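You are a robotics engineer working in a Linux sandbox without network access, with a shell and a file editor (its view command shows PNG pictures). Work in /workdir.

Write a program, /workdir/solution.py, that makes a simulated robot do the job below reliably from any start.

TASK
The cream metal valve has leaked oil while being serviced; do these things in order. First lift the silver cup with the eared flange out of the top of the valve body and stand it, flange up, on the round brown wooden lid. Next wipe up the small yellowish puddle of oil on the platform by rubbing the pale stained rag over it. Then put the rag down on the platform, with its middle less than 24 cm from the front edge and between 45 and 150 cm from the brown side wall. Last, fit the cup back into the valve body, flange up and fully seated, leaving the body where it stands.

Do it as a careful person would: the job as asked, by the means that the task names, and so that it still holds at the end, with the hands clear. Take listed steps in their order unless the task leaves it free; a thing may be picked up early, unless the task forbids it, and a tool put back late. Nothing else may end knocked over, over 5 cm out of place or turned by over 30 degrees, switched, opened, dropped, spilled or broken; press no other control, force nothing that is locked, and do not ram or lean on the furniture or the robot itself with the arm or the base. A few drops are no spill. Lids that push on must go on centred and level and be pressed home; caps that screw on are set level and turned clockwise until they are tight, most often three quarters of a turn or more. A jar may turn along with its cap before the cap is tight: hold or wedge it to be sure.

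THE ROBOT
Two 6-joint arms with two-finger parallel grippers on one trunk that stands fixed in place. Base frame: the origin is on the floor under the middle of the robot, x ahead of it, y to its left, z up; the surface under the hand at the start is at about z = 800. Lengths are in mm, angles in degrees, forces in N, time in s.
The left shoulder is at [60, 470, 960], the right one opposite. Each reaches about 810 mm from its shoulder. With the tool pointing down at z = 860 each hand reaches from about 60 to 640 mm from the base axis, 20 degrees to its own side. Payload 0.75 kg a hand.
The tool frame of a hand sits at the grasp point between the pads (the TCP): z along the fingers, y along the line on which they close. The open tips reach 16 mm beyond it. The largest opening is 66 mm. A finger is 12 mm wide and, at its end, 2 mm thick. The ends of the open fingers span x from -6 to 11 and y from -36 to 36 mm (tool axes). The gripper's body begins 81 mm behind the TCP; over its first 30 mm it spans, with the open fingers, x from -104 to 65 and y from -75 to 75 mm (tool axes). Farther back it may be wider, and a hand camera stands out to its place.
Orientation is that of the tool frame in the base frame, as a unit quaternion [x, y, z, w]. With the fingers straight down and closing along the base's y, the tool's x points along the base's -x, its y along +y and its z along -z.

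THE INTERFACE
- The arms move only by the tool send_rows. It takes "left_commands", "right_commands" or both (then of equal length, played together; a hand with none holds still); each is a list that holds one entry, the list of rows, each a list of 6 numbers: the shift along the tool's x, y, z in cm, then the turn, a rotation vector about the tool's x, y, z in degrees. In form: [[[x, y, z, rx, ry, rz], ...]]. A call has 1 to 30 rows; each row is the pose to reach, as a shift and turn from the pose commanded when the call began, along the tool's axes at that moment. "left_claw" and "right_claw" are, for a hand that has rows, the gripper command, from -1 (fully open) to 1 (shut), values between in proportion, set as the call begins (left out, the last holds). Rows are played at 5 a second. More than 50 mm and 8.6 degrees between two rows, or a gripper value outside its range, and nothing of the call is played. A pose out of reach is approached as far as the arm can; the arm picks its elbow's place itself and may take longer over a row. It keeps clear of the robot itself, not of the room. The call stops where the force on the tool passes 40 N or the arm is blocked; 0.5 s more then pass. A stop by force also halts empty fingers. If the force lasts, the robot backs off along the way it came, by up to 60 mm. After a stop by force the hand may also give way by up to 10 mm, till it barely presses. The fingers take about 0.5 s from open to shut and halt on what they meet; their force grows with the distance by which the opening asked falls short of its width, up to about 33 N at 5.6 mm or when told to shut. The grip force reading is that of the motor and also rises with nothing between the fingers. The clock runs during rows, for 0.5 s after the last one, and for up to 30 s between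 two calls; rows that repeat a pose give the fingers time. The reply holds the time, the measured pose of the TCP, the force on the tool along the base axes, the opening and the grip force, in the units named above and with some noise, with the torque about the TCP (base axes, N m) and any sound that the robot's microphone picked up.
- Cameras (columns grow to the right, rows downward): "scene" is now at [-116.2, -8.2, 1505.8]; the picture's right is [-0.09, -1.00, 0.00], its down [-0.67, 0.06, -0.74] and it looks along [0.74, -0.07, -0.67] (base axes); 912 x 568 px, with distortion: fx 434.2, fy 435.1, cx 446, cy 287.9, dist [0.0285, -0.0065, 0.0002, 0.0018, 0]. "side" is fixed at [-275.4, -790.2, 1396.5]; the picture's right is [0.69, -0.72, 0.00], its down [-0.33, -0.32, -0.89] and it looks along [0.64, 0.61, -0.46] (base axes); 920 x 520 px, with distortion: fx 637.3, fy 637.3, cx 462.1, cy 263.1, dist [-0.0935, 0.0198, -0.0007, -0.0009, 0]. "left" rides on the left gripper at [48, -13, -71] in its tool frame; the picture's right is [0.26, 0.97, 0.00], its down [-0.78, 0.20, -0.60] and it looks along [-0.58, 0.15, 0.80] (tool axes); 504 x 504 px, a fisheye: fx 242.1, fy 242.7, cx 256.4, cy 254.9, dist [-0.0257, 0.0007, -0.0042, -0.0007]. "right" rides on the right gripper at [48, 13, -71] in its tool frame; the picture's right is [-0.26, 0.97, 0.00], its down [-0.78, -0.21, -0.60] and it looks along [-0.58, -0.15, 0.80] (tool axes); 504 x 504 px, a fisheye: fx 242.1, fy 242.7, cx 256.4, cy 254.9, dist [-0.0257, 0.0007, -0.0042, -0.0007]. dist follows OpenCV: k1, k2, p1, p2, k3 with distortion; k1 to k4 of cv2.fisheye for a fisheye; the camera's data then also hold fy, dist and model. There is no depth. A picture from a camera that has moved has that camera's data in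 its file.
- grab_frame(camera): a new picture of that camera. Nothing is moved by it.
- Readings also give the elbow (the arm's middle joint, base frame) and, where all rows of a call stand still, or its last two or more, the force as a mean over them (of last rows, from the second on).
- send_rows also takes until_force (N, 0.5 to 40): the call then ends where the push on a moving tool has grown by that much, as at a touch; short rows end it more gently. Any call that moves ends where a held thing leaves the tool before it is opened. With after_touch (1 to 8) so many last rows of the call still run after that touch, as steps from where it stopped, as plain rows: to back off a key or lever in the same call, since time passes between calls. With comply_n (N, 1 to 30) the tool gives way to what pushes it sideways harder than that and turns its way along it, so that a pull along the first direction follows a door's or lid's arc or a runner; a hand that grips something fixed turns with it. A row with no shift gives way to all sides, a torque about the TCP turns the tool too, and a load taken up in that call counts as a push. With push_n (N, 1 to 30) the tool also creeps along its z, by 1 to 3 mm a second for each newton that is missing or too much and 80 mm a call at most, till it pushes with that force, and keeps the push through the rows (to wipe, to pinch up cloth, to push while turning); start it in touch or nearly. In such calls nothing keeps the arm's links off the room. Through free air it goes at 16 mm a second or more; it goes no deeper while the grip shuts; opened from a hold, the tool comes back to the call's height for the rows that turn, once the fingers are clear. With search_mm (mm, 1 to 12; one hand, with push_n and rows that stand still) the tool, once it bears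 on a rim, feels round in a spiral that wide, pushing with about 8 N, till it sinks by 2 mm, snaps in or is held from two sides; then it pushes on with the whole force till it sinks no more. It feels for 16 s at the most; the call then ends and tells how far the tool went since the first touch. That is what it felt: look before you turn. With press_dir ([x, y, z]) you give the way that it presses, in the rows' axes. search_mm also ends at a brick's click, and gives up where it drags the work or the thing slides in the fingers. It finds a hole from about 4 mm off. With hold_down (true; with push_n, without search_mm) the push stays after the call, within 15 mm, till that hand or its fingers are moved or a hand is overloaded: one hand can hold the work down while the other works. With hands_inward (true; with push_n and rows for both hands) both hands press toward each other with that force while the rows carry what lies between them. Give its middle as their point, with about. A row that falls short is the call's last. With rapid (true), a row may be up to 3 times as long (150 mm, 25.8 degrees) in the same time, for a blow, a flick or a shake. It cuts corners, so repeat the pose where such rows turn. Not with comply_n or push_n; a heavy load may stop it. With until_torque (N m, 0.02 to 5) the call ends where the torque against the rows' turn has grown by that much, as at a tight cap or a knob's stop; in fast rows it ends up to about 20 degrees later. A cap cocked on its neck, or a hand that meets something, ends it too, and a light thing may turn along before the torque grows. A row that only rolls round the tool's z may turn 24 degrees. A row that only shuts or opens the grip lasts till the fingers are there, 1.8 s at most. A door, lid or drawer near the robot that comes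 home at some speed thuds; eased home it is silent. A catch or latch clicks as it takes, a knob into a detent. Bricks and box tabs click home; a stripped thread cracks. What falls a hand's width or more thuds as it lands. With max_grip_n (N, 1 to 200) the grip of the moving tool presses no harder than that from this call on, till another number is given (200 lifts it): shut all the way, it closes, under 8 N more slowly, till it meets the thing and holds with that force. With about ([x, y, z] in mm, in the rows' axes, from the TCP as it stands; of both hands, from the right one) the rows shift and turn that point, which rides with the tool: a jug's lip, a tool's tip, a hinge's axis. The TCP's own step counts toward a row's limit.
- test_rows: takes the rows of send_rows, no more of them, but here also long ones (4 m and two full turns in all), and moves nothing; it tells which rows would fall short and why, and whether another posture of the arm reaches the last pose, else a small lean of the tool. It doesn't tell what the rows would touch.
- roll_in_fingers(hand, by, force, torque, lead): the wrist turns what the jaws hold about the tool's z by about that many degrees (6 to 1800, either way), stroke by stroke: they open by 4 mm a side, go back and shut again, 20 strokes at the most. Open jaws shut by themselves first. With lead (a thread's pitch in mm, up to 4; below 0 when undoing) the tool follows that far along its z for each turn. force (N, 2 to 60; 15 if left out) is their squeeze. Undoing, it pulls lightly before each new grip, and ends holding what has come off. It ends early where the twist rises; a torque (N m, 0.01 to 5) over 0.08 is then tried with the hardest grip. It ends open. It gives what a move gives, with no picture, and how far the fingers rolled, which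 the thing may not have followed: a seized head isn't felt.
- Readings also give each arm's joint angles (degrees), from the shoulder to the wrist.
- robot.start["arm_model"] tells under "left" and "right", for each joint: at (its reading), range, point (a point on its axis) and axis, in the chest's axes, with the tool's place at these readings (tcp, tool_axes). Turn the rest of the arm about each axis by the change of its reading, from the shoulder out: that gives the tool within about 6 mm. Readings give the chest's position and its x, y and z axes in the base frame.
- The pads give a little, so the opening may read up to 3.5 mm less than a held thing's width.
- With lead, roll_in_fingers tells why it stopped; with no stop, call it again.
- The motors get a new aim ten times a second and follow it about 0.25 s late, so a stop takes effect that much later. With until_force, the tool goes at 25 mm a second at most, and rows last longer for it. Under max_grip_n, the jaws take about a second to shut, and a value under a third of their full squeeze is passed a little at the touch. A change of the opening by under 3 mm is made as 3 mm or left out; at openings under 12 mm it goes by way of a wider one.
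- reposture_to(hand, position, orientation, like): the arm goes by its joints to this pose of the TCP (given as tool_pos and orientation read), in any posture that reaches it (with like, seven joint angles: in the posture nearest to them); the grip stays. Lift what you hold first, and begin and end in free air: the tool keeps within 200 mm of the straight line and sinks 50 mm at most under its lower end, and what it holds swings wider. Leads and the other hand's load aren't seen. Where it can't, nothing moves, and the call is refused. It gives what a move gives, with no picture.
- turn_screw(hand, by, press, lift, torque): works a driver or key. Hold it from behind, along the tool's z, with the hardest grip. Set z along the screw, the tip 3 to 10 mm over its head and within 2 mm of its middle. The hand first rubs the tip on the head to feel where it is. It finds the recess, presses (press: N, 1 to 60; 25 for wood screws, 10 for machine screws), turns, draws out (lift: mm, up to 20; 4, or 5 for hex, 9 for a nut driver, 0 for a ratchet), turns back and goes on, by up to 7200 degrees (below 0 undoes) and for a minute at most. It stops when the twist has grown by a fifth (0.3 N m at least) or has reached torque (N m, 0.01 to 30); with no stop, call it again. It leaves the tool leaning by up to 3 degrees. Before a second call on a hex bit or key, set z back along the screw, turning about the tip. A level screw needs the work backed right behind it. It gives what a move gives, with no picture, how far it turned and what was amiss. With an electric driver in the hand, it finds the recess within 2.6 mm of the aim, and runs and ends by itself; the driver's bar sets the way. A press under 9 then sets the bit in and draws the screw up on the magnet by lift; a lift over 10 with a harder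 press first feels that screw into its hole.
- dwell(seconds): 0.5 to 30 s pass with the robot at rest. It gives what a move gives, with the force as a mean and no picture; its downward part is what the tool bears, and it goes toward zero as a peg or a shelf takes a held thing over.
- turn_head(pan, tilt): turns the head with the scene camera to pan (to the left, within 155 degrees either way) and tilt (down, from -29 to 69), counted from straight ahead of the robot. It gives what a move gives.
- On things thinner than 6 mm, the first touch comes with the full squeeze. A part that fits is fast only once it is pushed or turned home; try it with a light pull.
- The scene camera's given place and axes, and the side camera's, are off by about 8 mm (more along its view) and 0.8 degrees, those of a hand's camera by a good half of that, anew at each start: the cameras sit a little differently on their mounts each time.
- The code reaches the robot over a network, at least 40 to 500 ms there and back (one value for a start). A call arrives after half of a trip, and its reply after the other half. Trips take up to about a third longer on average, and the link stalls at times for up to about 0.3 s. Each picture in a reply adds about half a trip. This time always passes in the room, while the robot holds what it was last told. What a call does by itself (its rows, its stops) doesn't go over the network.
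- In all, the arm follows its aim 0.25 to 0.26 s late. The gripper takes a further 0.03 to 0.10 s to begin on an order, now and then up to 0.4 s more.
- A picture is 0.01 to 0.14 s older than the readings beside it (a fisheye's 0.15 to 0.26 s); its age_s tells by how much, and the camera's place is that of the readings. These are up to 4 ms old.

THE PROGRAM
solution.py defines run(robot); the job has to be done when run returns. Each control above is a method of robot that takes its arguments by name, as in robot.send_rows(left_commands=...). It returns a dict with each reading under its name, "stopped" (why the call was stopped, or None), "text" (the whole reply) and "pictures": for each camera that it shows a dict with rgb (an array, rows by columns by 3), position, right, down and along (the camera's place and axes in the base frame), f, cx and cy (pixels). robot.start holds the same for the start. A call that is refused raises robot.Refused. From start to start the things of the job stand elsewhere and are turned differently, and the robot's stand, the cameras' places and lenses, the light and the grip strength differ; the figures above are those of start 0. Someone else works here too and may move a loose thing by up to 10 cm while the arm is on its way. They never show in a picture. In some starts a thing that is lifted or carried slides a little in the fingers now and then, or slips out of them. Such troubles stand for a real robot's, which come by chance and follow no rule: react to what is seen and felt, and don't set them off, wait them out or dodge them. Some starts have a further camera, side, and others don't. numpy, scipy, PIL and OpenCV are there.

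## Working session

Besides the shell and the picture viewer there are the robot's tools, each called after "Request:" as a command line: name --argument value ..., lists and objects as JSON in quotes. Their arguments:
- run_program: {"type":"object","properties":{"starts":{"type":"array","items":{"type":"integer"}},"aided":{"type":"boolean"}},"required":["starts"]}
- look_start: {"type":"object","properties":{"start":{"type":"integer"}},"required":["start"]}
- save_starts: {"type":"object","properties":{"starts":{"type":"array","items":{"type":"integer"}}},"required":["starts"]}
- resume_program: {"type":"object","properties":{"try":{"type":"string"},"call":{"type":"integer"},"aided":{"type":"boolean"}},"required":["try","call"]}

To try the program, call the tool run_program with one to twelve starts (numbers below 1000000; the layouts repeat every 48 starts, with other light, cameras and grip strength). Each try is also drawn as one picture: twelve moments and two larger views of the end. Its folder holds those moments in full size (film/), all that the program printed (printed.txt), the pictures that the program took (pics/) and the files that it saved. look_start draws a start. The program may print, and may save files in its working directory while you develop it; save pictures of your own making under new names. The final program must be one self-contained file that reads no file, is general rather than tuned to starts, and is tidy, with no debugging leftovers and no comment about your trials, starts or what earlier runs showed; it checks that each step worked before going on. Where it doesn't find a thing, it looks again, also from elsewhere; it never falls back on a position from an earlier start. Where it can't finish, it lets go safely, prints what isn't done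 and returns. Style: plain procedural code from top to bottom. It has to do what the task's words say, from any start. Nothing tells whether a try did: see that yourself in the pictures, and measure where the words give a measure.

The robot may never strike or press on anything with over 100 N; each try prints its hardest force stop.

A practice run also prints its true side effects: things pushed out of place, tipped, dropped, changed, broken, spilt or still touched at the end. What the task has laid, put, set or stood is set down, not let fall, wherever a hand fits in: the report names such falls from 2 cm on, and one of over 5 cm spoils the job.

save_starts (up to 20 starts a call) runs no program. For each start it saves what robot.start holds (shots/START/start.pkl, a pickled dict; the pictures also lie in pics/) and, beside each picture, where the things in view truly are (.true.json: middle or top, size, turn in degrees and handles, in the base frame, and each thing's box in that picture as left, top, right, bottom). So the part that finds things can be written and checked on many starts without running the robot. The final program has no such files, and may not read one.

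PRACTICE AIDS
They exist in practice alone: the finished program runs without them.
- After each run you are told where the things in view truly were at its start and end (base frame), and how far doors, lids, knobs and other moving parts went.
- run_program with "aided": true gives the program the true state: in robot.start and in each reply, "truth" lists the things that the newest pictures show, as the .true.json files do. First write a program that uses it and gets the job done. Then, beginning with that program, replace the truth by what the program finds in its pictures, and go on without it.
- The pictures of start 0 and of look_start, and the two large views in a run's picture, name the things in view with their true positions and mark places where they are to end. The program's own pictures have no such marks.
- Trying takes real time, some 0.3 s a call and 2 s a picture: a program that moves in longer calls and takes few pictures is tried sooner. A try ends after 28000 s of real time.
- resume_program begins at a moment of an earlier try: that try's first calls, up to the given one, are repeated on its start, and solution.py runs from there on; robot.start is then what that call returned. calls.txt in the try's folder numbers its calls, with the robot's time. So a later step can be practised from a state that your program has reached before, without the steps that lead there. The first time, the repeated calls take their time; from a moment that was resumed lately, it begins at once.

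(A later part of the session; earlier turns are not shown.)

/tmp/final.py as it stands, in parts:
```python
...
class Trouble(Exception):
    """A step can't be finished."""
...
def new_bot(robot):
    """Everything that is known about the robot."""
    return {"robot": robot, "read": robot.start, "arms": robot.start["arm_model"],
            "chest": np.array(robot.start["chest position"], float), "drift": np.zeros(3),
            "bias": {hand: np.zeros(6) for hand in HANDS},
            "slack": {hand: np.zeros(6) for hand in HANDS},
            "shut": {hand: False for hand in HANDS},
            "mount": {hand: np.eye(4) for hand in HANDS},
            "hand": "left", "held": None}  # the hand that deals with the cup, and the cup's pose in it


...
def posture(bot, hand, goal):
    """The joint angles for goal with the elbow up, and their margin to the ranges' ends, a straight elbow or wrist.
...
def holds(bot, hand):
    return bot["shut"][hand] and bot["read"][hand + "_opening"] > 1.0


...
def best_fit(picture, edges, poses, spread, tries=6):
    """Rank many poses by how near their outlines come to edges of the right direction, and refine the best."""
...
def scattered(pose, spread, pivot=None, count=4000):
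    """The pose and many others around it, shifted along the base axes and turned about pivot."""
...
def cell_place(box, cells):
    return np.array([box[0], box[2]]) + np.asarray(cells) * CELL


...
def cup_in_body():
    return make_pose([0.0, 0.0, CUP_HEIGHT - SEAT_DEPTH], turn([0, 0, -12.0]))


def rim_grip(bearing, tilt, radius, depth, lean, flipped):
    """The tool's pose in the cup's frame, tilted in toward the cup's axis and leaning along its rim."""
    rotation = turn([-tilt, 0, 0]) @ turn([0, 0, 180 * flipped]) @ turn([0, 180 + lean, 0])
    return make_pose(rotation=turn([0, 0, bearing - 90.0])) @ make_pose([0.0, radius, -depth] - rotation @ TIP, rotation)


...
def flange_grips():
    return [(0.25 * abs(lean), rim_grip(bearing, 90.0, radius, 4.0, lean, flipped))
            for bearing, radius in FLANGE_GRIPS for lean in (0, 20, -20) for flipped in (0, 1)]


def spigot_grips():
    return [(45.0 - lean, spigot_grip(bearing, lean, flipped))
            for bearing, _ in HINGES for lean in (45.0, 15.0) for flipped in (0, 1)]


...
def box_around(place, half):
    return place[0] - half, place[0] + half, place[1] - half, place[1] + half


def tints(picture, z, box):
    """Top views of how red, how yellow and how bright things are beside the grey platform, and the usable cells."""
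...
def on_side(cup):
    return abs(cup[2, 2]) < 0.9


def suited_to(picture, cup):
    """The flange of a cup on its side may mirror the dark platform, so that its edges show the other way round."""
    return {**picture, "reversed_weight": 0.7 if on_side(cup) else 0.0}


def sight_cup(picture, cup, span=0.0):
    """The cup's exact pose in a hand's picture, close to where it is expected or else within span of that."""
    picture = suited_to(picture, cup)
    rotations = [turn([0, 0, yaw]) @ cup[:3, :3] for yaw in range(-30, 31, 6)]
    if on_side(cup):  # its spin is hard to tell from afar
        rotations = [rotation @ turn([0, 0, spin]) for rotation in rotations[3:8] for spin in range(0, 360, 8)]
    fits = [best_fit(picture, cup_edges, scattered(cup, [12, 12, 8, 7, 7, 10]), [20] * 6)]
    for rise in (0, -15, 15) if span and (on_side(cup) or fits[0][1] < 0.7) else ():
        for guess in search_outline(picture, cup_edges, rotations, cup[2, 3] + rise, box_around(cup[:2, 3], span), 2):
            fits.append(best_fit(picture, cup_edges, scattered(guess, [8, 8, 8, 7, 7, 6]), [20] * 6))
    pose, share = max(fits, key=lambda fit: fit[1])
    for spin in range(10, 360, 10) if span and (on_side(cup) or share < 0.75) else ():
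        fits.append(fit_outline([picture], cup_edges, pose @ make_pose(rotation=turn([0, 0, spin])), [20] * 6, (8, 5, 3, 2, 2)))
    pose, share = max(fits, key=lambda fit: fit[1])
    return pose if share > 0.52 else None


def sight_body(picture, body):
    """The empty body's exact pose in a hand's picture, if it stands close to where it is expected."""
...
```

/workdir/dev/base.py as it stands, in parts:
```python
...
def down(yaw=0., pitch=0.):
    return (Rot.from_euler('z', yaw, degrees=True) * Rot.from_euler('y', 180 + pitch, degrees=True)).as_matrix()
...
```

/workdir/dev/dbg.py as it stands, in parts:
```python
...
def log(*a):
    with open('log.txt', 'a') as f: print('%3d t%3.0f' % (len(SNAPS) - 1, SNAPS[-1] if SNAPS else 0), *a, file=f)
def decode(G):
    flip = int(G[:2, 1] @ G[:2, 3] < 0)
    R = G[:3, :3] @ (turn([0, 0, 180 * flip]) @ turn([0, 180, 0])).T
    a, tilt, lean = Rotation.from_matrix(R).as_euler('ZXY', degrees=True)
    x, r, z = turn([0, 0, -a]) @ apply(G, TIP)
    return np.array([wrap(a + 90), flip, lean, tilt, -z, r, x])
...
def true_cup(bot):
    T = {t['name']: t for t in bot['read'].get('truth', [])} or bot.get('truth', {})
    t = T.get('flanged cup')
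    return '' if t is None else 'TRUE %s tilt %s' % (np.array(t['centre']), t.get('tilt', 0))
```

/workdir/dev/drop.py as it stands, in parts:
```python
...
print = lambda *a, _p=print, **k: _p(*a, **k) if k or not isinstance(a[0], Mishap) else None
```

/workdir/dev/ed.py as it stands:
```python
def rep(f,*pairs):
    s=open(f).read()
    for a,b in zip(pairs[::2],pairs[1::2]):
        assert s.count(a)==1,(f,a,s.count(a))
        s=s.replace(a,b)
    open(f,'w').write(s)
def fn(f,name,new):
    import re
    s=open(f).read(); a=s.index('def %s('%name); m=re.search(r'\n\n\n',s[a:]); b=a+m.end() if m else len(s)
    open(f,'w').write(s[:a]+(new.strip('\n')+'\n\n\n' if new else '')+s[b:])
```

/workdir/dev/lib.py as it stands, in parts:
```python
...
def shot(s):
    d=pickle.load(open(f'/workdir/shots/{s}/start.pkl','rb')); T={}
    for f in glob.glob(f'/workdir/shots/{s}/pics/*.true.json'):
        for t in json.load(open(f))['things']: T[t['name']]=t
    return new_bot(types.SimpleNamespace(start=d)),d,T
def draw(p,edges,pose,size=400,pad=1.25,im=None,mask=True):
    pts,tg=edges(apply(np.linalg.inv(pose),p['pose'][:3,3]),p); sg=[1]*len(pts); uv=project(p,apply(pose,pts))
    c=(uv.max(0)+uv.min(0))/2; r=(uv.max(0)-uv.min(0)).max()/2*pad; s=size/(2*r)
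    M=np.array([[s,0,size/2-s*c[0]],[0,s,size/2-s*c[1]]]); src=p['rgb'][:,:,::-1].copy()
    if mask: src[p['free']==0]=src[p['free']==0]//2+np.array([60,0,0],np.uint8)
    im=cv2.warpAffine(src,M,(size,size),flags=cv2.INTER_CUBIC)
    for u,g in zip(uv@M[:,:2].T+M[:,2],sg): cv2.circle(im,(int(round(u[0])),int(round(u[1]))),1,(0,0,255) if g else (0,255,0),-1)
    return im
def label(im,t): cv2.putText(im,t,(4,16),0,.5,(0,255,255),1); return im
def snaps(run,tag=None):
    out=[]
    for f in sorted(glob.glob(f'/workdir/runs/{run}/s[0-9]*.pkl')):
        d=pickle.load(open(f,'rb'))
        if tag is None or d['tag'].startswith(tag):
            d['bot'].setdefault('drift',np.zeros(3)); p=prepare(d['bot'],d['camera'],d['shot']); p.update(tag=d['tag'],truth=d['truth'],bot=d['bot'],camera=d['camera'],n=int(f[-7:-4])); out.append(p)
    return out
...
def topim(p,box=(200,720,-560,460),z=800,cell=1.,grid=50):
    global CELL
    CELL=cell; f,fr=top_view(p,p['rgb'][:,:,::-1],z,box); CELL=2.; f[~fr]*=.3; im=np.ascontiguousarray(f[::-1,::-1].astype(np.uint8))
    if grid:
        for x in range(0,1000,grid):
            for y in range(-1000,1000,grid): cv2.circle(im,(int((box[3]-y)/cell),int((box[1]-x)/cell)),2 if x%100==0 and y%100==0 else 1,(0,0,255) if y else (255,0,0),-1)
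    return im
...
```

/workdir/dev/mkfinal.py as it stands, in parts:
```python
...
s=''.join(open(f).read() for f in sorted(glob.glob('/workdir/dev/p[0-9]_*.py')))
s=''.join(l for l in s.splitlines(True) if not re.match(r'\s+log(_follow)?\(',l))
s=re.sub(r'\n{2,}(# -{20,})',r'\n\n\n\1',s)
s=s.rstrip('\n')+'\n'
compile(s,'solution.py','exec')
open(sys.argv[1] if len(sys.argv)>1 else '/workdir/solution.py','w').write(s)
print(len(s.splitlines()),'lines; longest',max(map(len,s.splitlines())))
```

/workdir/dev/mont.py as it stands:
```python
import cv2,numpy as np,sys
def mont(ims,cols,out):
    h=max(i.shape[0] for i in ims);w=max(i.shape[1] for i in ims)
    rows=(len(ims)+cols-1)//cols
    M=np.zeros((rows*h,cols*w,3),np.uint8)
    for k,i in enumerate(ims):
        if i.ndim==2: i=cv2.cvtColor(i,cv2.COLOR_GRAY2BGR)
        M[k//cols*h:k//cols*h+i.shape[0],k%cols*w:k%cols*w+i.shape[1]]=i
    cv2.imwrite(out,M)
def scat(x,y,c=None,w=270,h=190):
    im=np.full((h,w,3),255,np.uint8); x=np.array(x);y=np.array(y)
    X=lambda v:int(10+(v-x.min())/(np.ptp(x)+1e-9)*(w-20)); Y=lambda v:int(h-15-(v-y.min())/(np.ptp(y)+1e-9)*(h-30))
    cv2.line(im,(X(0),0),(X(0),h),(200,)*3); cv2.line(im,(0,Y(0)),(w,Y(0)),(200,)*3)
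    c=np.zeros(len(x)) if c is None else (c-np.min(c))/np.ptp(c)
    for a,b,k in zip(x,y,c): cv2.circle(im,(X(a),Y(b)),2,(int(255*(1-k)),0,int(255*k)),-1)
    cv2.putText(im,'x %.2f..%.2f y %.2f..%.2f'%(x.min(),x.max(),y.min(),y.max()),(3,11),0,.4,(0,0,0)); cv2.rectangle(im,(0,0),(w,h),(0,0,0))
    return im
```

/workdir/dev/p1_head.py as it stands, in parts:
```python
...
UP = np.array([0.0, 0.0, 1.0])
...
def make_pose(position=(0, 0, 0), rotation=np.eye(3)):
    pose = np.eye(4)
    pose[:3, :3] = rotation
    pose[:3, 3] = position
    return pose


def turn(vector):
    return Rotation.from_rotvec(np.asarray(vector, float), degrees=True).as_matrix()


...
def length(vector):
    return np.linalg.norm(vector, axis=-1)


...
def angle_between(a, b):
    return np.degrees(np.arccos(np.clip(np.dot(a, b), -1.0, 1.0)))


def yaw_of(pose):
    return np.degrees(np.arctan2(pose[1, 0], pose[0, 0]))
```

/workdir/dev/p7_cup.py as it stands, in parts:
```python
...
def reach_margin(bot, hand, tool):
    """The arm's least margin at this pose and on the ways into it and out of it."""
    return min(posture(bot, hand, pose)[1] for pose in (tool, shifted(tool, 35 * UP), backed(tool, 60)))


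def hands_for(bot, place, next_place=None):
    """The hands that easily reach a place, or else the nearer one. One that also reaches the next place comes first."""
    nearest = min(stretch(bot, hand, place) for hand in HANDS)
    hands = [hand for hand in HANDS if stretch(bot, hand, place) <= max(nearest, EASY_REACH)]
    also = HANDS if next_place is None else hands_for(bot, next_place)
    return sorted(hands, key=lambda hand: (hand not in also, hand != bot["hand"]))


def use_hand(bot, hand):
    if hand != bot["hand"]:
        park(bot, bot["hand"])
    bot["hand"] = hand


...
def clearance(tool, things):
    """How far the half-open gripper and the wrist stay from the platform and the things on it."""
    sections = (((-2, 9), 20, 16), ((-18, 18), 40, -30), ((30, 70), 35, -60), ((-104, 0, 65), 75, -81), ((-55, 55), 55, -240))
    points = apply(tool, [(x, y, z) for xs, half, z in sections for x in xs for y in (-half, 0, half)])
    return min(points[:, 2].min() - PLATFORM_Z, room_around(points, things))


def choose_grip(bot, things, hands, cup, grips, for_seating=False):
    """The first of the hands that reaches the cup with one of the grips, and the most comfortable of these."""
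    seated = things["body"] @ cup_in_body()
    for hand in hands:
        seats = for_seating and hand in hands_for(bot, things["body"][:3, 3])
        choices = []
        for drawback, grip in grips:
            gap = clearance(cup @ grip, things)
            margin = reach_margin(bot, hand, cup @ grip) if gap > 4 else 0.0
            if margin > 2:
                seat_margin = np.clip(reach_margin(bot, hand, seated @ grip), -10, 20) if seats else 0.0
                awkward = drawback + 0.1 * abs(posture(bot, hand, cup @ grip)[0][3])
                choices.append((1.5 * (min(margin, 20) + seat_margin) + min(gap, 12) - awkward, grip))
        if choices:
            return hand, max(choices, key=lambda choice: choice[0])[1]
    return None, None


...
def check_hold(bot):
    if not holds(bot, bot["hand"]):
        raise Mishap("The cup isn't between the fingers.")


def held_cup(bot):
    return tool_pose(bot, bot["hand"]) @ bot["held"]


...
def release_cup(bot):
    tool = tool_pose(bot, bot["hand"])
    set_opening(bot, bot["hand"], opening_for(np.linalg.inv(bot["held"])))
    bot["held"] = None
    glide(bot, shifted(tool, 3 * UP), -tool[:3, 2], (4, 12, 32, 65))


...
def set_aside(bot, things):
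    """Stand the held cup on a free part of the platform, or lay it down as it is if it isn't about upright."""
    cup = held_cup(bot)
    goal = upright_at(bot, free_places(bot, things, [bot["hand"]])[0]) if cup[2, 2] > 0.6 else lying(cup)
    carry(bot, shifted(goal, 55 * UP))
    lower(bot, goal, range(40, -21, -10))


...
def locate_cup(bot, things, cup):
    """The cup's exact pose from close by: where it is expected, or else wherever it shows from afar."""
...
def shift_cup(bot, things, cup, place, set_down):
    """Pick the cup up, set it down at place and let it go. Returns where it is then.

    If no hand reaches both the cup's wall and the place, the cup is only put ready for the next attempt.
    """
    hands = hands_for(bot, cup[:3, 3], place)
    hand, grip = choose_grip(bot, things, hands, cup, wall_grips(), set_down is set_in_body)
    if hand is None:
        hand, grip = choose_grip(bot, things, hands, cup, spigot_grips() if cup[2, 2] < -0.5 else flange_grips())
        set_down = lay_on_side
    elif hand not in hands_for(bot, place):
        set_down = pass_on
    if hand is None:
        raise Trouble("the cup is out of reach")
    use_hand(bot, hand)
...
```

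Request:
run_program --starts '[18,20,21,28,31,32]' --aided true

```text
start 18: the program ran to its end; ended at 688 s after 292 calls; force stops 0; side effects: none; picture: runs/028_start18/film.png
truly, at the start (base frame, mm): flanged cup middle [433.0, 126.0, 905.0], turned 143.0 degrees; wooden lid middle [270.0, 275.0, 819.0], turned 158.0 degrees; wiping rag middle [579.0, -178.0, 806.0], its own corners [[458.0, -94.0, 801.0], [508.0, -272.0, 801.0], [663.0, -314.0, 801.0], [610.0, -40.0, 801.0]], 78% lying open; platform front strip top [340.0, -50.0, 800.0], turned -90.0 degrees; valve body seat top [429.0, 119.0, 877.0], turned 155.0 degrees; valve body middle [433.0, 125.0, 841.0], turned 155.0 degrees
truly, at the end (base frame, mm): flanged cup middle [432.0, 123.0, 905.0], turned 142.0 degrees; wooden lid middle [257.0, 284.0, 819.0], turned 157.0 degrees; wiping rag middle [579.0, -178.0, 806.0], its own corners [[458.0, -94.0, 801.0], [508.0, -272.0, 801.0], [663.0, -314.0, 801.0], [610.0, -40.0, 801.0]], 78% lying open; platform front strip top [340.0, -50.0, 800.0], turned -90.0 degrees; valve body seat top [429.0, 118.0, 877.0], turned 155.0 degrees; degreaser spray trigger middle [527.0, -666.0, 1025.0], turned to -0.0 degrees (shut 0.0, open 20.0); wire brush middle [515.0, -500.0, 820.0], turned -86.0 degrees; flake of brake lining middle [548.0, 445.0, 801.0], turned -82.0 degrees; degreaser spray middle [540.0, -700.0, 935.0], turned -70.0 degrees; plaster chip middle [576.0, 399.0, 802.0], turned -60.0 degrees; nut middle [614.0, -515.0, 818.0], turned -50.0 degrees; pale cotton waste middle [616.0, 524.0, 825.0]; valve body middle [434.0, 125.0, 841.0], turned 155.0 degrees; lid middle [670.0, -675.0, 953.0], turned 110.0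 degrees; steel parts dish middle [640.0, -530.0, 821.0], turned -90.0 degrees; nut middle [640.0, -560.0, 818.0], turned -90.0 degrees
truly, parts that move: degreaser spray trigger turns from 0 (shut) to 20 (open) degrees: -0 at the start, -0 to -0 on the way, -0 at the end
solution.py:1622: UserWarning: Gimbal lock detected. Setting third angle to zero since it is not possible to uniquely determine all angles.
  cup = shift_cup(bot, things, cup, things['lid'], drop)

start 20: the program ran to its end; ended at 814 s after 399 calls; force stops 0; side effects: none; picture: runs/028_start20/film.png
truly, at the start (base frame, mm): flanged cup middle [380.0, 109.0, 905.0], turned -144.0 degrees; wooden lid middle [308.0, 327.0, 819.0], turned 144.0 degrees; wiping rag middle [579.0, -178.0, 806.0], its own corners [[458.0, -93.0, 801.0], [508.0, -272.0, 801.0], [663.0, -314.0, 801.0], [610.0, -40.0, 801.0]], 78% lying open; platform front strip top [340.0, -50.0, 800.0], turned -90.0 degrees; valve body seat top [386.0, 104.0, 877.0], turned -132.0 degrees; valve body middle [381.0, 110.0, 841.0], turned -132.0 degrees; oily cotton waste middle [639.0, 323.0, 819.0]
truly, at the end (base frame, mm): flanged cup middle [381.0, 110.0, 905.0], turned -145.0 degrees; wooden lid middle [309.0, 324.0, 819.0], turned 143.0 degrees; wiping rag middle [579.0, -178.0, 806.0], its own corners [[458.0, -93.0, 801.0], [508.0, -272.0, 801.0], [663.0, -314.0, 801.0], [610.0, -40.0, 801.0]], 78% lying open; platform front strip top [340.0, -50.0, 800.0], turned -90.0 degrees; valve body seat top [386.0, 104.0, 877.0], turned -132.0 degrees; degreaser spray trigger middle [527.0, -666.0, 1025.0], turned to -0.0 degrees (shut 0.0, open 20.0); wire brush middle [515.0, -500.0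, 820.0], turned -86.0 degrees; flake of brake lining middle [548.0, 446.0, 801.0], turned -82.0 degrees; degreaser spray middle [540.0, -700.0, 935.0], turned -70.0 degrees; plaster chip middle [576.0, 399.0, 802.0], turned -60.0 degrees; nut middle [614.0, -515.0, 818.0], turned -50.0 degrees; pale cotton waste middle [616.0, 524.0, 825.0]; valve body middle [381.0, 110.0, 841.0], turned -132.0 degrees; lid middle [670.0, -675.0, 953.0], turned 110.0 degrees
truly, parts that move: degreaser spray trigger turns from 0 (shut) to 20 (open) degrees: -0 at the start, -0 to -0 on the way, -0 at the end

start 21: the program ran to its end; ended at 749 s after 294 calls; force stops 0; side effects: none; picture: runs/028_start21/film.png
truly, at the start (base frame, mm): flanged cup middle [387.0, 15.0, 905.0], turned 39.0 degrees; wooden lid middle [362.0, 222.0, 819.0], turned 129.0 degrees; wiping rag middle [579.0, -278.0, 806.0], its own corners [[458.0, -193.0, 801.0], [508.0, -372.0, 801.0], [663.0, -414.0, 801.0], [610.0, -140.0, 801.0]], 78% lying open; platform front strip top [340.0, -150.0, 800.0], turned -90.0 degrees; valve body seat top [382.0, 21.0, 877.0], turned 51.0 degrees; valve body middle [387.0, 15.0, 841.0], turned 51.0 degrees
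truly, at the end (base frame, mm): flanged cup middle [386.0, 14.0, 905.0], turned 38.0 degrees; wooden lid middle [360.0, 217.0, 819.0], turned 131.0 degrees; wiping rag middle [579.0, -278.0, 806.0], its own corners [[458.0, -193.0, 801.0], [508.0, -372.0, 801.0], [663.0, -414.0, 801.0], [610.0, -140.0, 801.0]], 78% lying open; platform front strip top [340.0, -150.0, 800.0], turned -90.0 degrees; valve body seat top [382.0, 20.0, 877.0], turned 50.0 degrees; degreaser spray trigger middle [527.0, -766.0, 1025.0], turned to -0.0 degrees (shut 0.0, open 20.0); wire brush middle [515.0, -600.0, 820.0], turned -86.0 degrees; flake of brake lining middle [548.0, 346.0, 801.0], turned -82.0 degrees; pale cotton waste middle [616.0, 424.0, 825.0]; plaster chip middle [576.0, 299.0, 802.0], turned -60.0 degrees; nut middle [614.0, -615.0, 818.0], turned -50.0 degrees
truly, parts that move: degreaser spray trigger turns from 0 (shut) to 20 (open) degrees: -0 at the start, -0 to -0 on the way, -0 at the end
solution.py:1622: UserWarning: Gimbal lock detected. Setting third angle to zero since it is not possible to uniquely determine all angles.
  cup = shift_cup(bot, things, cup, things['lid'], drop)

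start 28: the program ran to its end; ended at 587 s after 288 calls; force stops 0; side effects: none; picture: runs/028_start28/film.png
truly, at the start (base frame, mm): flanged cup middle [418.0, -35.0, 905.0], turned 91.0 degrees; wooden lid middle [348.0, 279.0, 819.0], turned 147.0 degrees; wiping rag middle [579.0, -278.0, 806.0], its own corners [[458.0, -194.0, 801.0], [508.0, -372.0, 801.0], [663.0, -414.0, 801.0], [610.0, -140.0, 801.0]], 78% lying open; platform front strip top [340.0, -150.0, 800.0], turned -90.0 degrees; valve body seat top [411.0, -36.0, 877.0], turned 103.0 degrees; valve body middle [418.0, -35.0, 841.0], turned 103.0 degrees
truly, at the end (base frame, mm): flanged cup middle [417.0, -36.0, 905.0], turned 91.0 degrees; wooden lid middle [320.0, 286.0, 819.0], turned 148.0 degrees; wiping rag middle [579.0, -278.0, 806.0], its own corners [[458.0, -194.0, 801.0], [508.0, -372.0, 801.0], [663.0, -414.0, 801.0], [610.0, -140.0, 801.0]], 78% lying open; platform front strip top [340.0, -150.0, 800.0], turned -90.0 degrees; valve body seat top [410.0, -35.0, 877.0], turned 103.0 degrees; degreaser spray trigger middle [527.0, -766.0, 1025.0], turned to -0.0 degrees (shut 0.0, open 20.0); wire brush middle [515.0, -600.0, 820.0], turned -86.0 degrees; flake of brake lining middle [548.0, 345.0, 801.0], turned -82.0 degrees; pale cotton waste middle [616.0, 424.0, 825.0]; nut middle [614.0, -615.0, 818.0], turned -50.0 degrees
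truly, parts that move: degreaser spray trigger turns from 0 (shut) to 20 (open) degrees: -0 at the start, -0 to -0 on the way, -0 at the end

start 31: the program ran to its end; ended at 624 s after 291 calls; force stops 0; side effects: mortar lid was pushed out of place; picture: runs/028_start31/film.png
truly, at the start (base frame, mm): flanged cup middle [316.0, 78.0, 905.0], turned 0.0 degrees; wooden lid middle [308.0, 274.0, 819.0], turned 116.0 degrees; wiping rag middle [579.0, -228.0, 806.0], its own corners [[458.0, -143.0, 801.0], [508.0, -322.0, 801.0], [663.0, -364.0, 801.0], [610.0, -90.0, 801.0]], 78% lying open; platform front strip top [340.0, -100.0, 800.0], turned -90.0 degrees; valve body seat top [315.0, 86.0, 877.0], turned 12.0 degrees; valve body middle [316.0, 79.0, 841.0], turned 12.0 degrees
truly, at the end (base frame, mm): flanged cup middle [317.0, 78.0, 905.0], turned 0.0 degrees; wooden lid middle [316.0, 263.0, 819.0], turned 168.0 degrees; wiping rag middle [579.0, -228.0, 806.0], its own corners [[458.0, -143.0, 801.0], [508.0, -322.0, 801.0], [663.0, -364.0, 801.0], [610.0, -90.0, 801.0]], 78% lying open; platform front strip top [340.0, -100.0, 800.0], turned -90.0 degrees; valve body seat top [315.0, 85.0, 877.0], turned 11.0 degrees; degreaser spray trigger middle [527.0, -716.0, 1025.0], turned to -0.0 degrees (shut 0.0, open 20.0); wire brush middle [515.0, -550.0, 820.0], turned -86.0 degrees; flake of brake lining middle [548.0, 396.0, 801.0], turned -82.0 degrees; plaster chip middle [576.0, 349.0, 802.0], turned -60.0 degrees; pale cotton waste middle [616.0, 474.0, 825.0]; degreaser spray middle [540.0, -750.0, 935.0], turned -70.0 degrees; nut middle [614.0, -565.0, 818.0], turned -50.0 degrees; valve body middle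 [316.0, 77.0, 841.0], turned 11.0 degrees
truly, parts that move: degreaser spray trigger turns from 0 (shut) to 20 (open) degrees: -0 at the start, -0 to -0 on the way, -0 at the end

start 32: the program ran to its end; ended at 214 s after 110 calls; force stops 0; side effects: valve cup was dropped, not set down; picture: runs/028_start32/film.png
truly, at the start (base frame, mm): flanged cup middle [444.0, 41.0, 905.0], turned -159.0 degrees; wooden lid middle [354.0, 224.0, 819.0], turned 74.0 degrees; wiping rag middle [579.0, -278.0, 806.0], its own corners [[458.0, -194.0, 801.0], [508.0, -372.0, 801.0], [663.0, -414.0, 801.0], [610.0, -140.0, 801.0]], 78% lying open; platform front strip top [340.0, -150.0, 800.0], turned -90.0 degrees; valve body seat top [448.0, 34.0, 877.0], turned -147.0 degrees; valve body middle [444.0, 41.0, 841.0], turned -147.0 degrees
truly, at the end (base frame, mm): flanged cup middle [404.0, 130.0, 828.0], turned -158.0 degrees; wooden lid middle [353.0, 224.0, 819.0], turned 74.0 degrees; wiping rag middle [579.0, -278.0, 806.0], its own corners [[458.0, -194.0, 801.0], [508.0, -372.0, 801.0], [663.0, -414.0, 801.0], [610.0, -140.0, 801.0]], 78% lying open; platform front strip top [340.0, -150.0, 800.0], turned -90.0 degrees; valve body seat top [446.0, 35.0, 877.0], turned -147.0 degrees; degreaser spray trigger middle [527.0, -766.0, 1025.0], turned to -0.0 degrees (shut 0.0, open 20.0); wire brush middle [515.0, -600.0, 820.0], turned -86.0 degrees; flake of brake lining middle [548.0, 345.0, 801.0], turned -82.0 degrees; pale cotton waste middle [616.0, 424.0, 825.0]; plaster chip middle [576.0, 299.0, 802.0], turned -60.0 degrees; nut middle [614.0, -615.0, 818.0], turned -50.0 degrees
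truly, parts that move: degreaser spray trigger turns from 0 (shut) to 20 (open) degrees: -0 at the start, -0 to -0 on the way, -0 at the end
the cup is out of reach
```

```bash
cd /workdir/dev; python3 brief.py 028 | sed 's/MISHAP@\([0-9]*\)(cup isn.t between the)/D\1/g'
```

```text
18 s0.82 | lrop 52/1/0 e85 D20 h0.70 t14..14 d24..24 r31 s0.22 | lide -38/1/0 e105 T77@388,207,842 s0.74 | lrop -76/0/0 e111 T77@392,473,842 D33 h0.69 t13..13 d22..22 r33 s0.08 | lrop 52/1/10 e117 T0@426,217,828 D41 h0.67 t14..14 d21..21 r32 s0.20 | lody 52/1/0 e99 T64@371,252,838 h0.60 t13..14 d21..22 r31 s0.69 touch1 =[0.3, 0.1, 0.5]
20 s0.82 | lrop -90/1/0 e109 D20 h0.71 t13..13 d23..23 r31 s0.19 | lide -30/0/135 e71 T180@516,217,828 MISHAP@25(cup isn't where it) s0.51 | lide -30/0/135 e71 T180@516,217,828 MISHAP@28(cup isn't where it) s0.52 | lide -30/0/135 e71 T180@516,217,828 MISHAP@32(cup isn't where it) s0.53 | lide -30/0/135 e71 T180@516,217,828 MISHAP@35(cup isn't where it) s0.51 =[167.7, -23.5, 173.8] | lide -30/0/135 e72 T180@516,217,828 MISHAP@37(cup isn't where it) s0.50 =[167.7, -23.6, 173.5] | lide -30/0/135 e71 T180@516,217,828 MISHAP@39(cup isn't where it) s0.51 =[167.6, -23.4, 173.6] | lide -30/0/135 e71 T180@516,217,828 MISHAP@41(cup isn't where it) s0.50 =[167.7, -23.5, 173.0] | lide -30/0/135 e71 T180@516,217,828 MISHAP@43(cup isn't where it) s0.52 =[167.5, -23.7, 173.1] | lide -30/0/135 e71 T180@516,217,828 MISHAP@45(cup isn't where it) s0.52 =[167.7, -23.5, 173.8] | lide -30/0/135 e72 T180@516,217,828 MISHAP@47(cup isn't where it) s0.49 =[167.5, -23.5, 173.0] | lide -30/0/135 e71 T180@516,217,828 s0.53 =[406.3, -21.7, 81.1] | lody -90/0/0 e106 T77@478,473,842 h0.66 t11..8 d23..24 r33 s0.74 touch2 =[2.5, 0.1, 0.4]
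21 s0.85 | lrop 90/0/0 e88 D20 h0.77 t25..25 d24..24 r31 s0.21 | lrop 90/1/-0 e112 T27@445,286,833 D28 h0.80 t27..27 d23..23 r31 s0.17 | lide 90/0/0 e102 T64@465,182,838 STOP@35(e102 left-tool) D35 s0.20 | lide 0/0/-135 e134 T180@434,654,828 s0.64 | lody 90/1/-0 e110 T64@429,430,838 h0.64 t26..26 d23..24 r31 s0.68 touch1 =[2.0, 0.0, 0.2]
28 s0.81 | lrop 90/1/10 e60 D20 h0.72 t29..29 d20..20 r29 s0.24 | lrop 52/0/-0 e114 T0@361,134,828 D28 h0.79 t13..13 d24..24 r31 s0.84 | lrop 52/1/0 e83 T0@387,176,828 D34 h0.72 t14..14 d22..22 r32 s0.07 | lrop -104/1/-30 e33 T0@521,12,828 D42 h0.82 t10..10 d23..23 r33 s0.20 | lody 52/0/10 e125 T0@419,336,828 h0.77 t14..14 d21..21 r32 s0.82 touch1 =[0.3, 0.5, 0.1]
31 s0.81 | lrop 90/0/0 e104 D20 h0.79 t27..27 d22..22 r30 s0.19 | lrop 52/0/-0 e137 T0@379,353,828 D28 h0.82 t12..12 d23..23 r32 s0.15 | lrop 52/0/-0 e95 T0@414,293,828 D36 h0.87 t13..13 d23..23 r33 s0.15 | lrop 52/1/0 e114 T41@355,355,839 D45 h0.70 t14..14 d23..23 r32 s0.15 | lody 52/0/-0 e84 T0@507,170,828 h0.80 t11..11 d24..24 r32 s0.87 touch1 =[0.9, 0.6, 0.2]
32 s0.85 | lrop -90/1/0 e81 D20 h0.73 t14..14 d22..22 r33 s0.20
```

```bash
cd /workdir/dev; python3 - <<'E'
from lib import *
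last=None
for f in sorted(glob.glob('/workdir/runs/028_start31/s[0-9]*.pkl')):
    d=pickle.load(open(f,'rb')); t=d['truth'].get('wooden lid')
    if t and (t['centre'],t['yaw'])!=last: last=(t['centre'],t['yaw']); print(f[-7:-4],d['camera'],d['tag'],d['bot']['read']['time'],last)
b,d,T=shot(0); print(T['valve body'])
ims=[]
S=snaps('028_start20')
for n in (24,25,48,49,50):
    p=S[n]; t=p['truth']['flanged cup']; best=[]
    for w in (0,0.7):
        fits=[best_fit({**p,'reversed_weight':w},cup_edges,scattered(make_pose([516,217,800],turn([0,0,y])@turn([180,0,0])),[8,8,4,3,3,10],count=600),[20]*6,2) for y in range(0,360,20)]
        cup,sh=max(fits,key=lambda f:f[1]); best.append('%.2f %s y%.0f T%.0f'%(sh,cup[:3,3],yaw_of(cup),angle_between(cup[:3,2],UP)))
    print(n,p['tag'],*best); ims.append(label(draw(p,cup_edges,cup,330),'%d'%(n)))
S=snaps('028_start32'); p=S[-1]; ims.append(cv2.resize(p['rgb'][:,:,::-1],(330,330)))
mont(ims,3,'m.png')
E
grep -E "^ *(2[3-8]|4[6-9]|50) " ../runs/028_start20/log.txt | cut -c1-150 | head -24
```

```text
000 left calibrate_cameras/run 8.4 ([308.0, 274.0, 819.0], 116.0)
021 left view_from_above/view_into_cup 168.3 ([317.0, 259.0, 819.0], 175.0)
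029 left view_from_above/view_into_cup 284.8 ([317.0, 264.0, 819.0], 168.0)
036 left look_at_held_cup/drop 333.3 ([316.0, 263.0, 819.0], 169.0)
037 left view_from_above/view_into_cup 356.8 ([316.0, 263.0, 819.0], 168.0)
{'name': 'valve body', 'centre': [284.0, 61.0, 841.0], 'size': [96.0, 102.0, 86.0], 'yaw': -102.0, 'tilt': 7, 'foot_top_z': [792.0, 890.0], 'box': [200, 104, 267, 161]}
24 search/locate_lid 0.73 [536.36 222.94 778.31] y-53 T180 0.73 [536.3  222.97 778.38] y-53 T180
25 pick_cup/shift_cup 0.53 [512.36 218.8  799.61] y-54 T177 0.61 [512.45 219.06 799.69] y-54 T177
48 view_from_above/view_into_cup 0.82 [511.43 217.1  799.83] y-53 T180 0.83 [511.43 217.1  799.78] y-53 T180
49 pick_cup/shift_cup 0.54 [512.34 218.98 799.39] y-54 T178 0.61 [512.51 219.48 799.6 ] y-54 T178
50 pick_cup/shift_cup 0.53 [512.23 218.11 798.6 ] y-53 T179 0.59 [512.32 218.52 798.72] y-53 T179
 23 t231   sight 0.81 [511.7 217.7 799.9] [-21.1  -4.1  18.1   0.4  -0.1  -0.3]
 24 t237 pick lide [-30.    0.  135.    0.   50.7  -0.   -4.5] [  13.3   44.    71.2   44.6   78.8 -114.6] 22.14145754570903 TRUE [516. 217. 828.] til
 25 t249   sight 0.51 [510.3 213.4 797.5] [-1.4 -4.3 -2.5 -4.7  1.4  1.4]
 25 t249 MISHAP The cup isn't where it was.
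 26 t270   sight 0.83 [511.6 217.2 799.9] [-0.1 -0.5 -0.1 -0.1 -0.  -0.1]
 27 t275 pick lide [-30.    0.  135.    0.   50.7  -0.   -4.5] [  13.3   44.1   71.1   44.7   78.8 -114.8] 22.096979204820475 TRUE [516. 217. 828.] ti
 28 t288   sight 0.52 [510.2 213.5 797.5] [-1.4 -3.7 -2.4 -4.5  1.6  1.6]
 28 t288 MISHAP The cup isn't where it was.
 46 t577   sight 0.83 [511.3 217.4 799.7] [-0.5  0.2  0.1 -0.8 -0.2 -0.3]
 46 t577 seated? [167.7 -23.5 173.8] TRUE [516. 217. 828.] tilt 180
 46 t577 pick lide [-30.    0.  135.    0.   50.7  -0.   -4.5] [  13.1   44.    71.7   45.3   78.7 -115.8] 22.355043167140288 TRUE [516. 217. 828.] ti
 47 t592   sight 0.49 [509.8 212.2 797.4] [-1.5 -5.2 -2.4 -4.1  1.9  1.8]
 47 t592 MISHAP The cup isn't where it was.
 48 t614   sight 0.82 [511.4 217.1 799.8] [ 0.1 -0.3  0.1  0.6  0.5  0.2]
 48 t614 seated? [167.5 -23.5 173. ] TRUE [516. 217. 828.] tilt 180
 48 t614 pick lide [-30.    0.  135.    0.   50.7  -0.   -4.5] [  13.3   44.2   70.9   44.8   79.1 -114.5] 21.99806970324005 TRUE [516. 217. 828.] til
 49 t629   sight 0.53 [509.9 212.9 797.4] [-1.5 -4.2 -2.5 -4.6  1.4  1.6]
 50 t634   sight 0.53 [512.2 218.1 798.6] [ 2.3  5.2  1.2  3.3 -1.8 -1.2]
```

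View /workdir/dev/m.png

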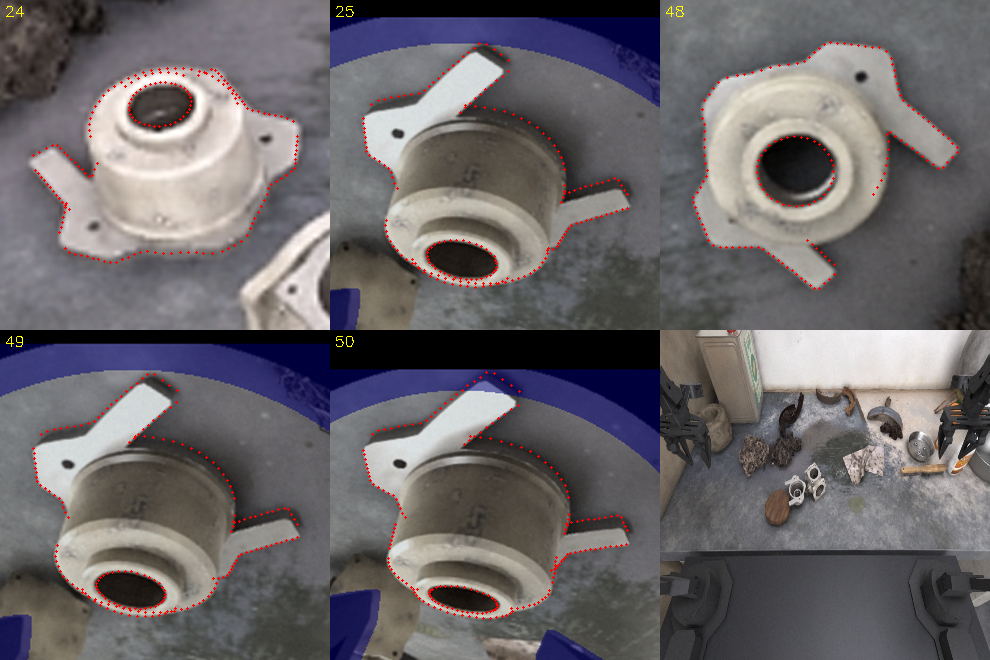

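```bash
cd /workdir/dev; python3 - <<'E'
from ed import *
rep('p5_find.py','''    """The flange of a cup on its side may mirror the dark platform, so that its edges show the other way round."""
    return {**picture, "reversed_weight": 0.7 if on_side(cup) else 0.0}''','''    """Parts of a fallen cup may mirror the dark platform, so that their edges show the other way round."""
    return {**picture, "reversed_weight": 0.7 if cup[2, 2] < 0.9 else 0.0}''',
'''    return pose if share > 0.52 else None


def sight_body''','''    return pose if share > (0.52 if span else 0.45) else None


def sight_body''')
fn('p4_things.py','wall_grips','''
def wall_grips(depth):
    """Pinches with one finger in the bore and the other outside the wall, each with its drawback."""
    return [(rank + 0.25 * abs(lean), rim_grip(bearing, tilt, 33.5 + tilt * (0.28 - 0.017 * depth),
                                               depth - 0.07 * abs(lean), lean, flipped))
            for rank, (bearing, tilt) in enumerate(WALL_GRIPS) for lean in (0, 10, -10, 20, 30) for flipped in (0, 1)]
''')
fn('p7_cup.py','choose_grip','''
def best_grip(bot, things, hand, cup, grips, least_gap, goal=None):
    """The most comfortable of the grips that reach the cup, if possible one that reaches its goal as well."""
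    choices = []
    for drawback, grip in grips:
        gap = clearance(cup @ grip, things)
        margin = reach_margin(bot, hand, cup @ grip) if gap > least_gap else 0.0
        if margin > 2:
            goal_margin = 0.0 if goal is None else np.clip(reach_margin(bot, hand, goal @ grip), -10, 20)
            drawback += 0.1 * abs(posture(bot, hand, cup @ grip)[0][3])
            drawback += 6.0 * sum(np.allclose(grip, other) for other in bot["failed_grips"])
            choices.append((1.5 * (min(margin, 20) + goal_margin) + min(gap, 12) + 3 * min(gap, 4) - drawback, grip))
    return max(choices, key=lambda choice: choice[0])[1] if choices else None
''')
rep('p2_arm.py','''"hand": "left", "held": None}  # the hand that deals with the cup, and the cup's pose in it''',
'''"hand": "left",  # the hand that deals with the cup
            "held": None,  # the cup's pose in that hand
            "failed_grips": []}''')
fn('p7_cup.py','shift_cup','''
def plan_shift(bot, things, cup, place, set_down):
    """Choose the hand, its grip and the way to set the cup down. Where the cup is hemmed in, a shallow grip will do.

    If no hand reaches both the cup's wall and the place, the cup is only put ready for the next attempt.
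    """
    fallen_grips = spigot_grips() if cup[2, 2] < -0.5 else flange_grips()
    hands = hands_for(bot, cup[:3, 3], place)
    for depth, least_gap in ((22.5, 4.0), (14.0, -5.0)):
        for hand in hands:
            action = set_down if hand in hands_for(bot, place) else pass_on
            goal = things["body"] @ cup_in_body() if action is set_in_body else None
            grip = best_grip(bot, things, hand, cup, wall_grips(depth), least_gap, goal)
            if grip is not None:
                return hand, grip, action
        for hand in hands:
            grip = best_grip(bot, things, hand, cup, fallen_grips, least_gap)
            if grip is not None:
                return hand, grip, lay_on_side
    raise Trouble("the cup is out of reach")


def shift_cup(bot, things, cup, place, set_down):
    """Pick the cup up, set it down and let it go. Returns where it is then."""
    hand, grip, set_down = plan_shift(bot, things, cup, place, set_down)
    use_hand(bot, hand)
    log('pick', hand[0] + set_down.__name__[-3:], decode(grip), *posture(bot, hand, cup @ grip), true_cup(bot))
    try:
        reach_for_cup(bot, cup, grip)
        set_down(bot, things)
    except Mishap as mishap:
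        print(mishap)
        log('MISHAP', mishap)
        if not bot["shut"][hand]:
            bot["failed_grips"].append(grip)
        with contextlib.suppress(Mishap):
            check_hold(bot)
            set_aside(bot, things)
    if holds(bot, hand):
        cup = held_cup(bot)
    release_cup(bot)
    return locate_cup(bot, things, cup)
'''.replace('reach_for_cup','pick_cup'))
E
python3 mkfinal.py /tmp/final.py; python3 lint.py /tmp/final.py; python3 - <<'E'
import os,sys; os.chdir('/workdir/dev'); sys.path.insert(0,'.')
from lib import *
exec(open('dbg.py').read().split('def decode')[1].join(['def decode','']).split('def log_follow')[0])
d=pickle.load(open(sorted(glob.glob('/workdir/runs/028_start32/s[0-9]*.pkl'))[-1],'rb')); b=d['bot']; th=d['things']; b['failed_grips']=[]
for yaw in (-158,-140,-170,20,0,40):
    cup=make_pose([404,130,856]+b['drift']*0,turn([0,0,yaw])); t=time.time()
    h,g,a=plan_shift(b,th,cup,th['lid'],set_on_lid); print(yaw,h,decode(g),a.__name__,clearance(cup@g,th),time.time()-t)
E
```

```text
1537 lines; longest 140
unused local cup_edges picture
unused local body_edges picture
unused set()
-158 left [ 52.     0.    20.   -14.5   21.1   32.01  -0.  ] set_on_lid 6.253177446861201 0.0379636287689209
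-140 left [129.     1.   -20.   -14.    21.1   32.06  -0.  ] set_on_lid 25.44382189924005 0.07140350341796875
-170 left [ 52.     1.    10.   -14.5   21.8   32.01  -0.  ] set_on_lid 9.393803591394644 0.04216337203979492
20 left [ 52.     0.    -0.   -14.5   14.    34.11  -0.  ] set_on_lid 0.19513637637521697 0.15809130668640137
0 left [ 52.     0.    -0.   -14.5   22.5   32.01  -0.  ] set_on_lid 18.351219452573517 0.07364821434020996
40 left [129.     1.     0.   -14.    22.5   32.06  -0.  ] set_on_lid 7.489075122623703 0.08536529541015625
```

```bash
cd /workdir/dev; cat > oilv.py <<'E'
from lib import *
import sys
A=[];B=[]
for d in sorted(glob.glob('/workdir/runs/%s*'%sys.argv[1])):
    S=snaps(d.split('/')[-1],'view_from_above/survey_oil')
    th=pickle.load(open(d+'/s%03d.pkl'%S[0]['n'],'rb'))['things']
    for p,o in ((S[0],A),(S[-1],B)):
        im=topim(p,tuple(int(v) for v in box_around(th['puddle'],90)),grid=0).astype(float); g=im.mean(2,keepdims=True); c=im/np.median(im.reshape(-1,3),axis=0)*np.median(g)
        o.append(label(np.clip(g+(c-g)*4,0,255).astype(np.uint8),d.split('start')[1]))
mont(A+B,len(A),'m.png')
E
python3 oilv.py 026
```

```text
(no output)
```

View /workdir/dev/m.png

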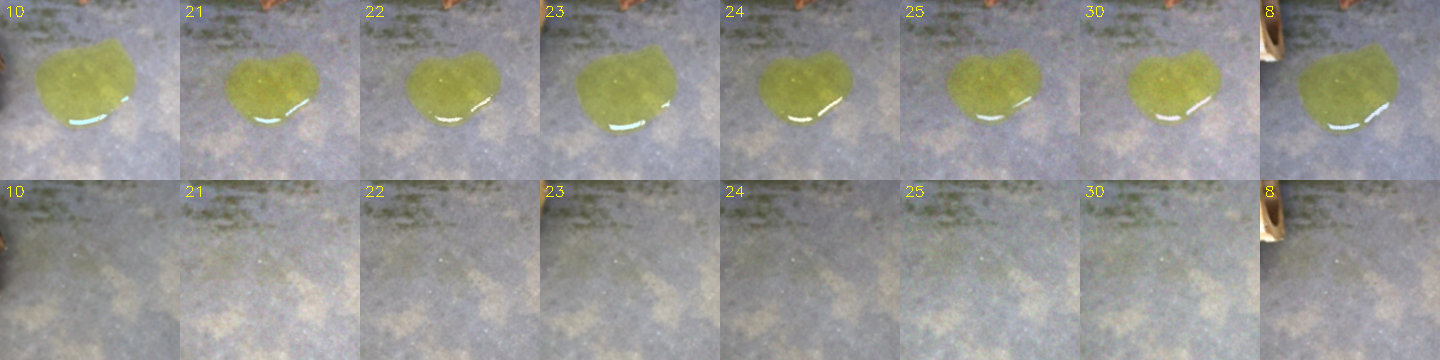

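View /workdir/runs/026_start10/film.png

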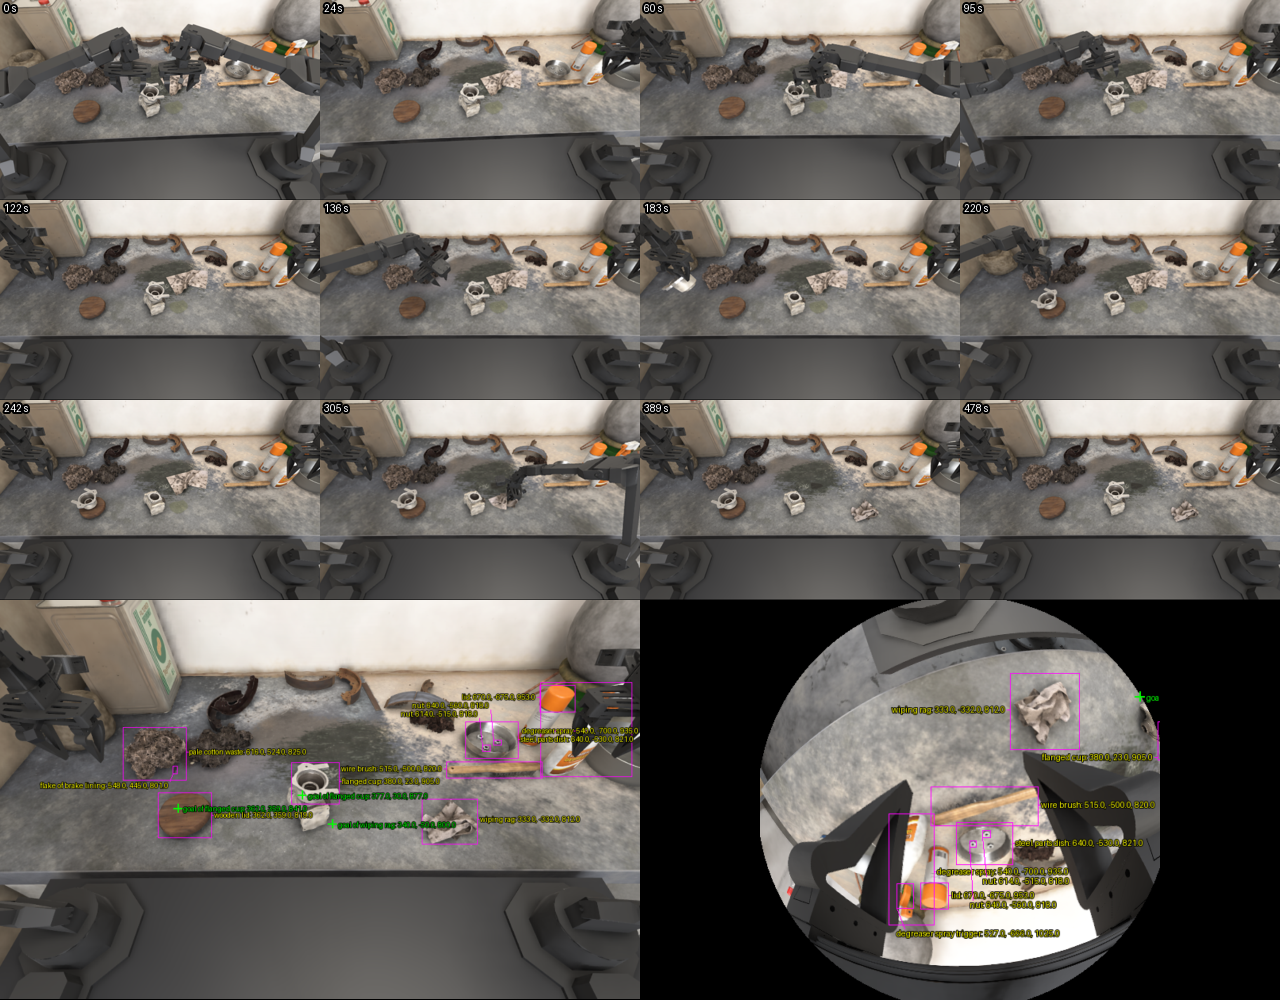

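```bash
cd /workdir/dev; python3 - <<'E'
from lib import *
for d in sorted(glob.glob('/workdir/runs/026*')):
    S=snaps(d.split('/')[-1],'view_from_above/survey_oil')
    th=pickle.load(open(d+'/s%03d.pkl'%S[0]['n'],'rb'))['things']; o=[]
    for p in (S[0],S[-1]):
        box=box_around(th['puddle'],90); r,y,b,f=tints(p,800,box); e=y-np.percentile(y[f],30)
        cells=np.moveaxis(np.indices(y.shape),0,-1); near=length(cell_place(box,cells)-th['puddle'][:2])
        m=f&(r<0.04)&(b>0.6)&(near<80); eo=ndimage.grey_opening(np.where(m,e,0),footprint=ndimage.generate_binary_structure(2,1))
        o.append((np.median(e[near<25]),eo.max(),cell_place(box,np.unravel_index(eo.argmax(),eo.shape))-th['puddle'][:2]))
    print(d[-7:],'oil %.3f'%o[0][0],'after: middle %.3f max %.3f at'%o[1][:2],o[1][2])
E
grep rub ../runs/026_start8/log.txt | cut -c1-100 | head -20
```

```text
start10 oil 0.138 after: middle 0.010 max 0.031 at [60. 46.]
start21 oil 0.154 after: middle 0.008 max 0.031 at [52. 40.]
start22 oil 0.148 after: middle 0.010 max 0.030 at [54. 42.]
start23 oil 0.135 after: middle 0.009 max 0.029 at [52. 44.]
start24 oil 0.153 after: middle 0.011 max 0.035 at [54. 48.]
start25 oil 0.154 after: middle 0.008 max 0.036 at [56. 40.]
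start30 oil 0.153 after: middle 0.009 max 0.038 at [68. 34.]
_start8 oil 0.142 after: middle 0.010 max 0.029 at [44. 40.]
 29 t249   rub F[ -7.6 -12.   12.8] op2.8/30  [ 349.4 -199.8  804.4]
 29 t249   rub F[ 8.5 10.9 14.1] op2.8/30  [ 362.7 -275.9  803.2]
 29 t249   rub F[ -8.6 -10.1  14.7] op2.8/30  [ 377.2 -257.5  802.9]
 29 t249   rub F[11.3 11.2  7.5] op2.8/30  [ 390.7 -230.3  803.4]
 29 t249   rub F[-10.1 -11.3  19.4] op2.8/29  [ 418.4 -302.9  802.5]
 29 t249   rub F[-6.2 -9.3 11.3] op2.8/29  [ 423.2 -220.7  803.2]
 29 t249   rub F[11.  10.6 14.2] op2.8/30  [ 430.3 -305.   802.6]
 29 t249   rub F[15.9  1.9  6.3] op2.8/30  [ 419.8 -292.6  802.2]
 29 t249   rub F[-16.3  -3.8  18.5] op2.8/30  [ 356.4 -265.6  801.7]
 29 t249   rub F[15.8  3.1 14.6] op2.8/30  [ 381.3 -257.4  802.3]
 29 t249   rub F[-14.8  -3.8  16.1] op2.8/30  [ 394.4 -230.8  801.7]
 29 t249   rub F[14.4  4.4 14.4] op2.8/29  [ 336.3 -218.6  802.5]
 29 t249   rub F[14.2  8.3  3.2] op2.8/30  [ 417.1 -223.6  802.2]
 29 t249   rub F[14.3  6.4 13. ] op2.8/30  [ 328.8 -192.7  802.6]
```

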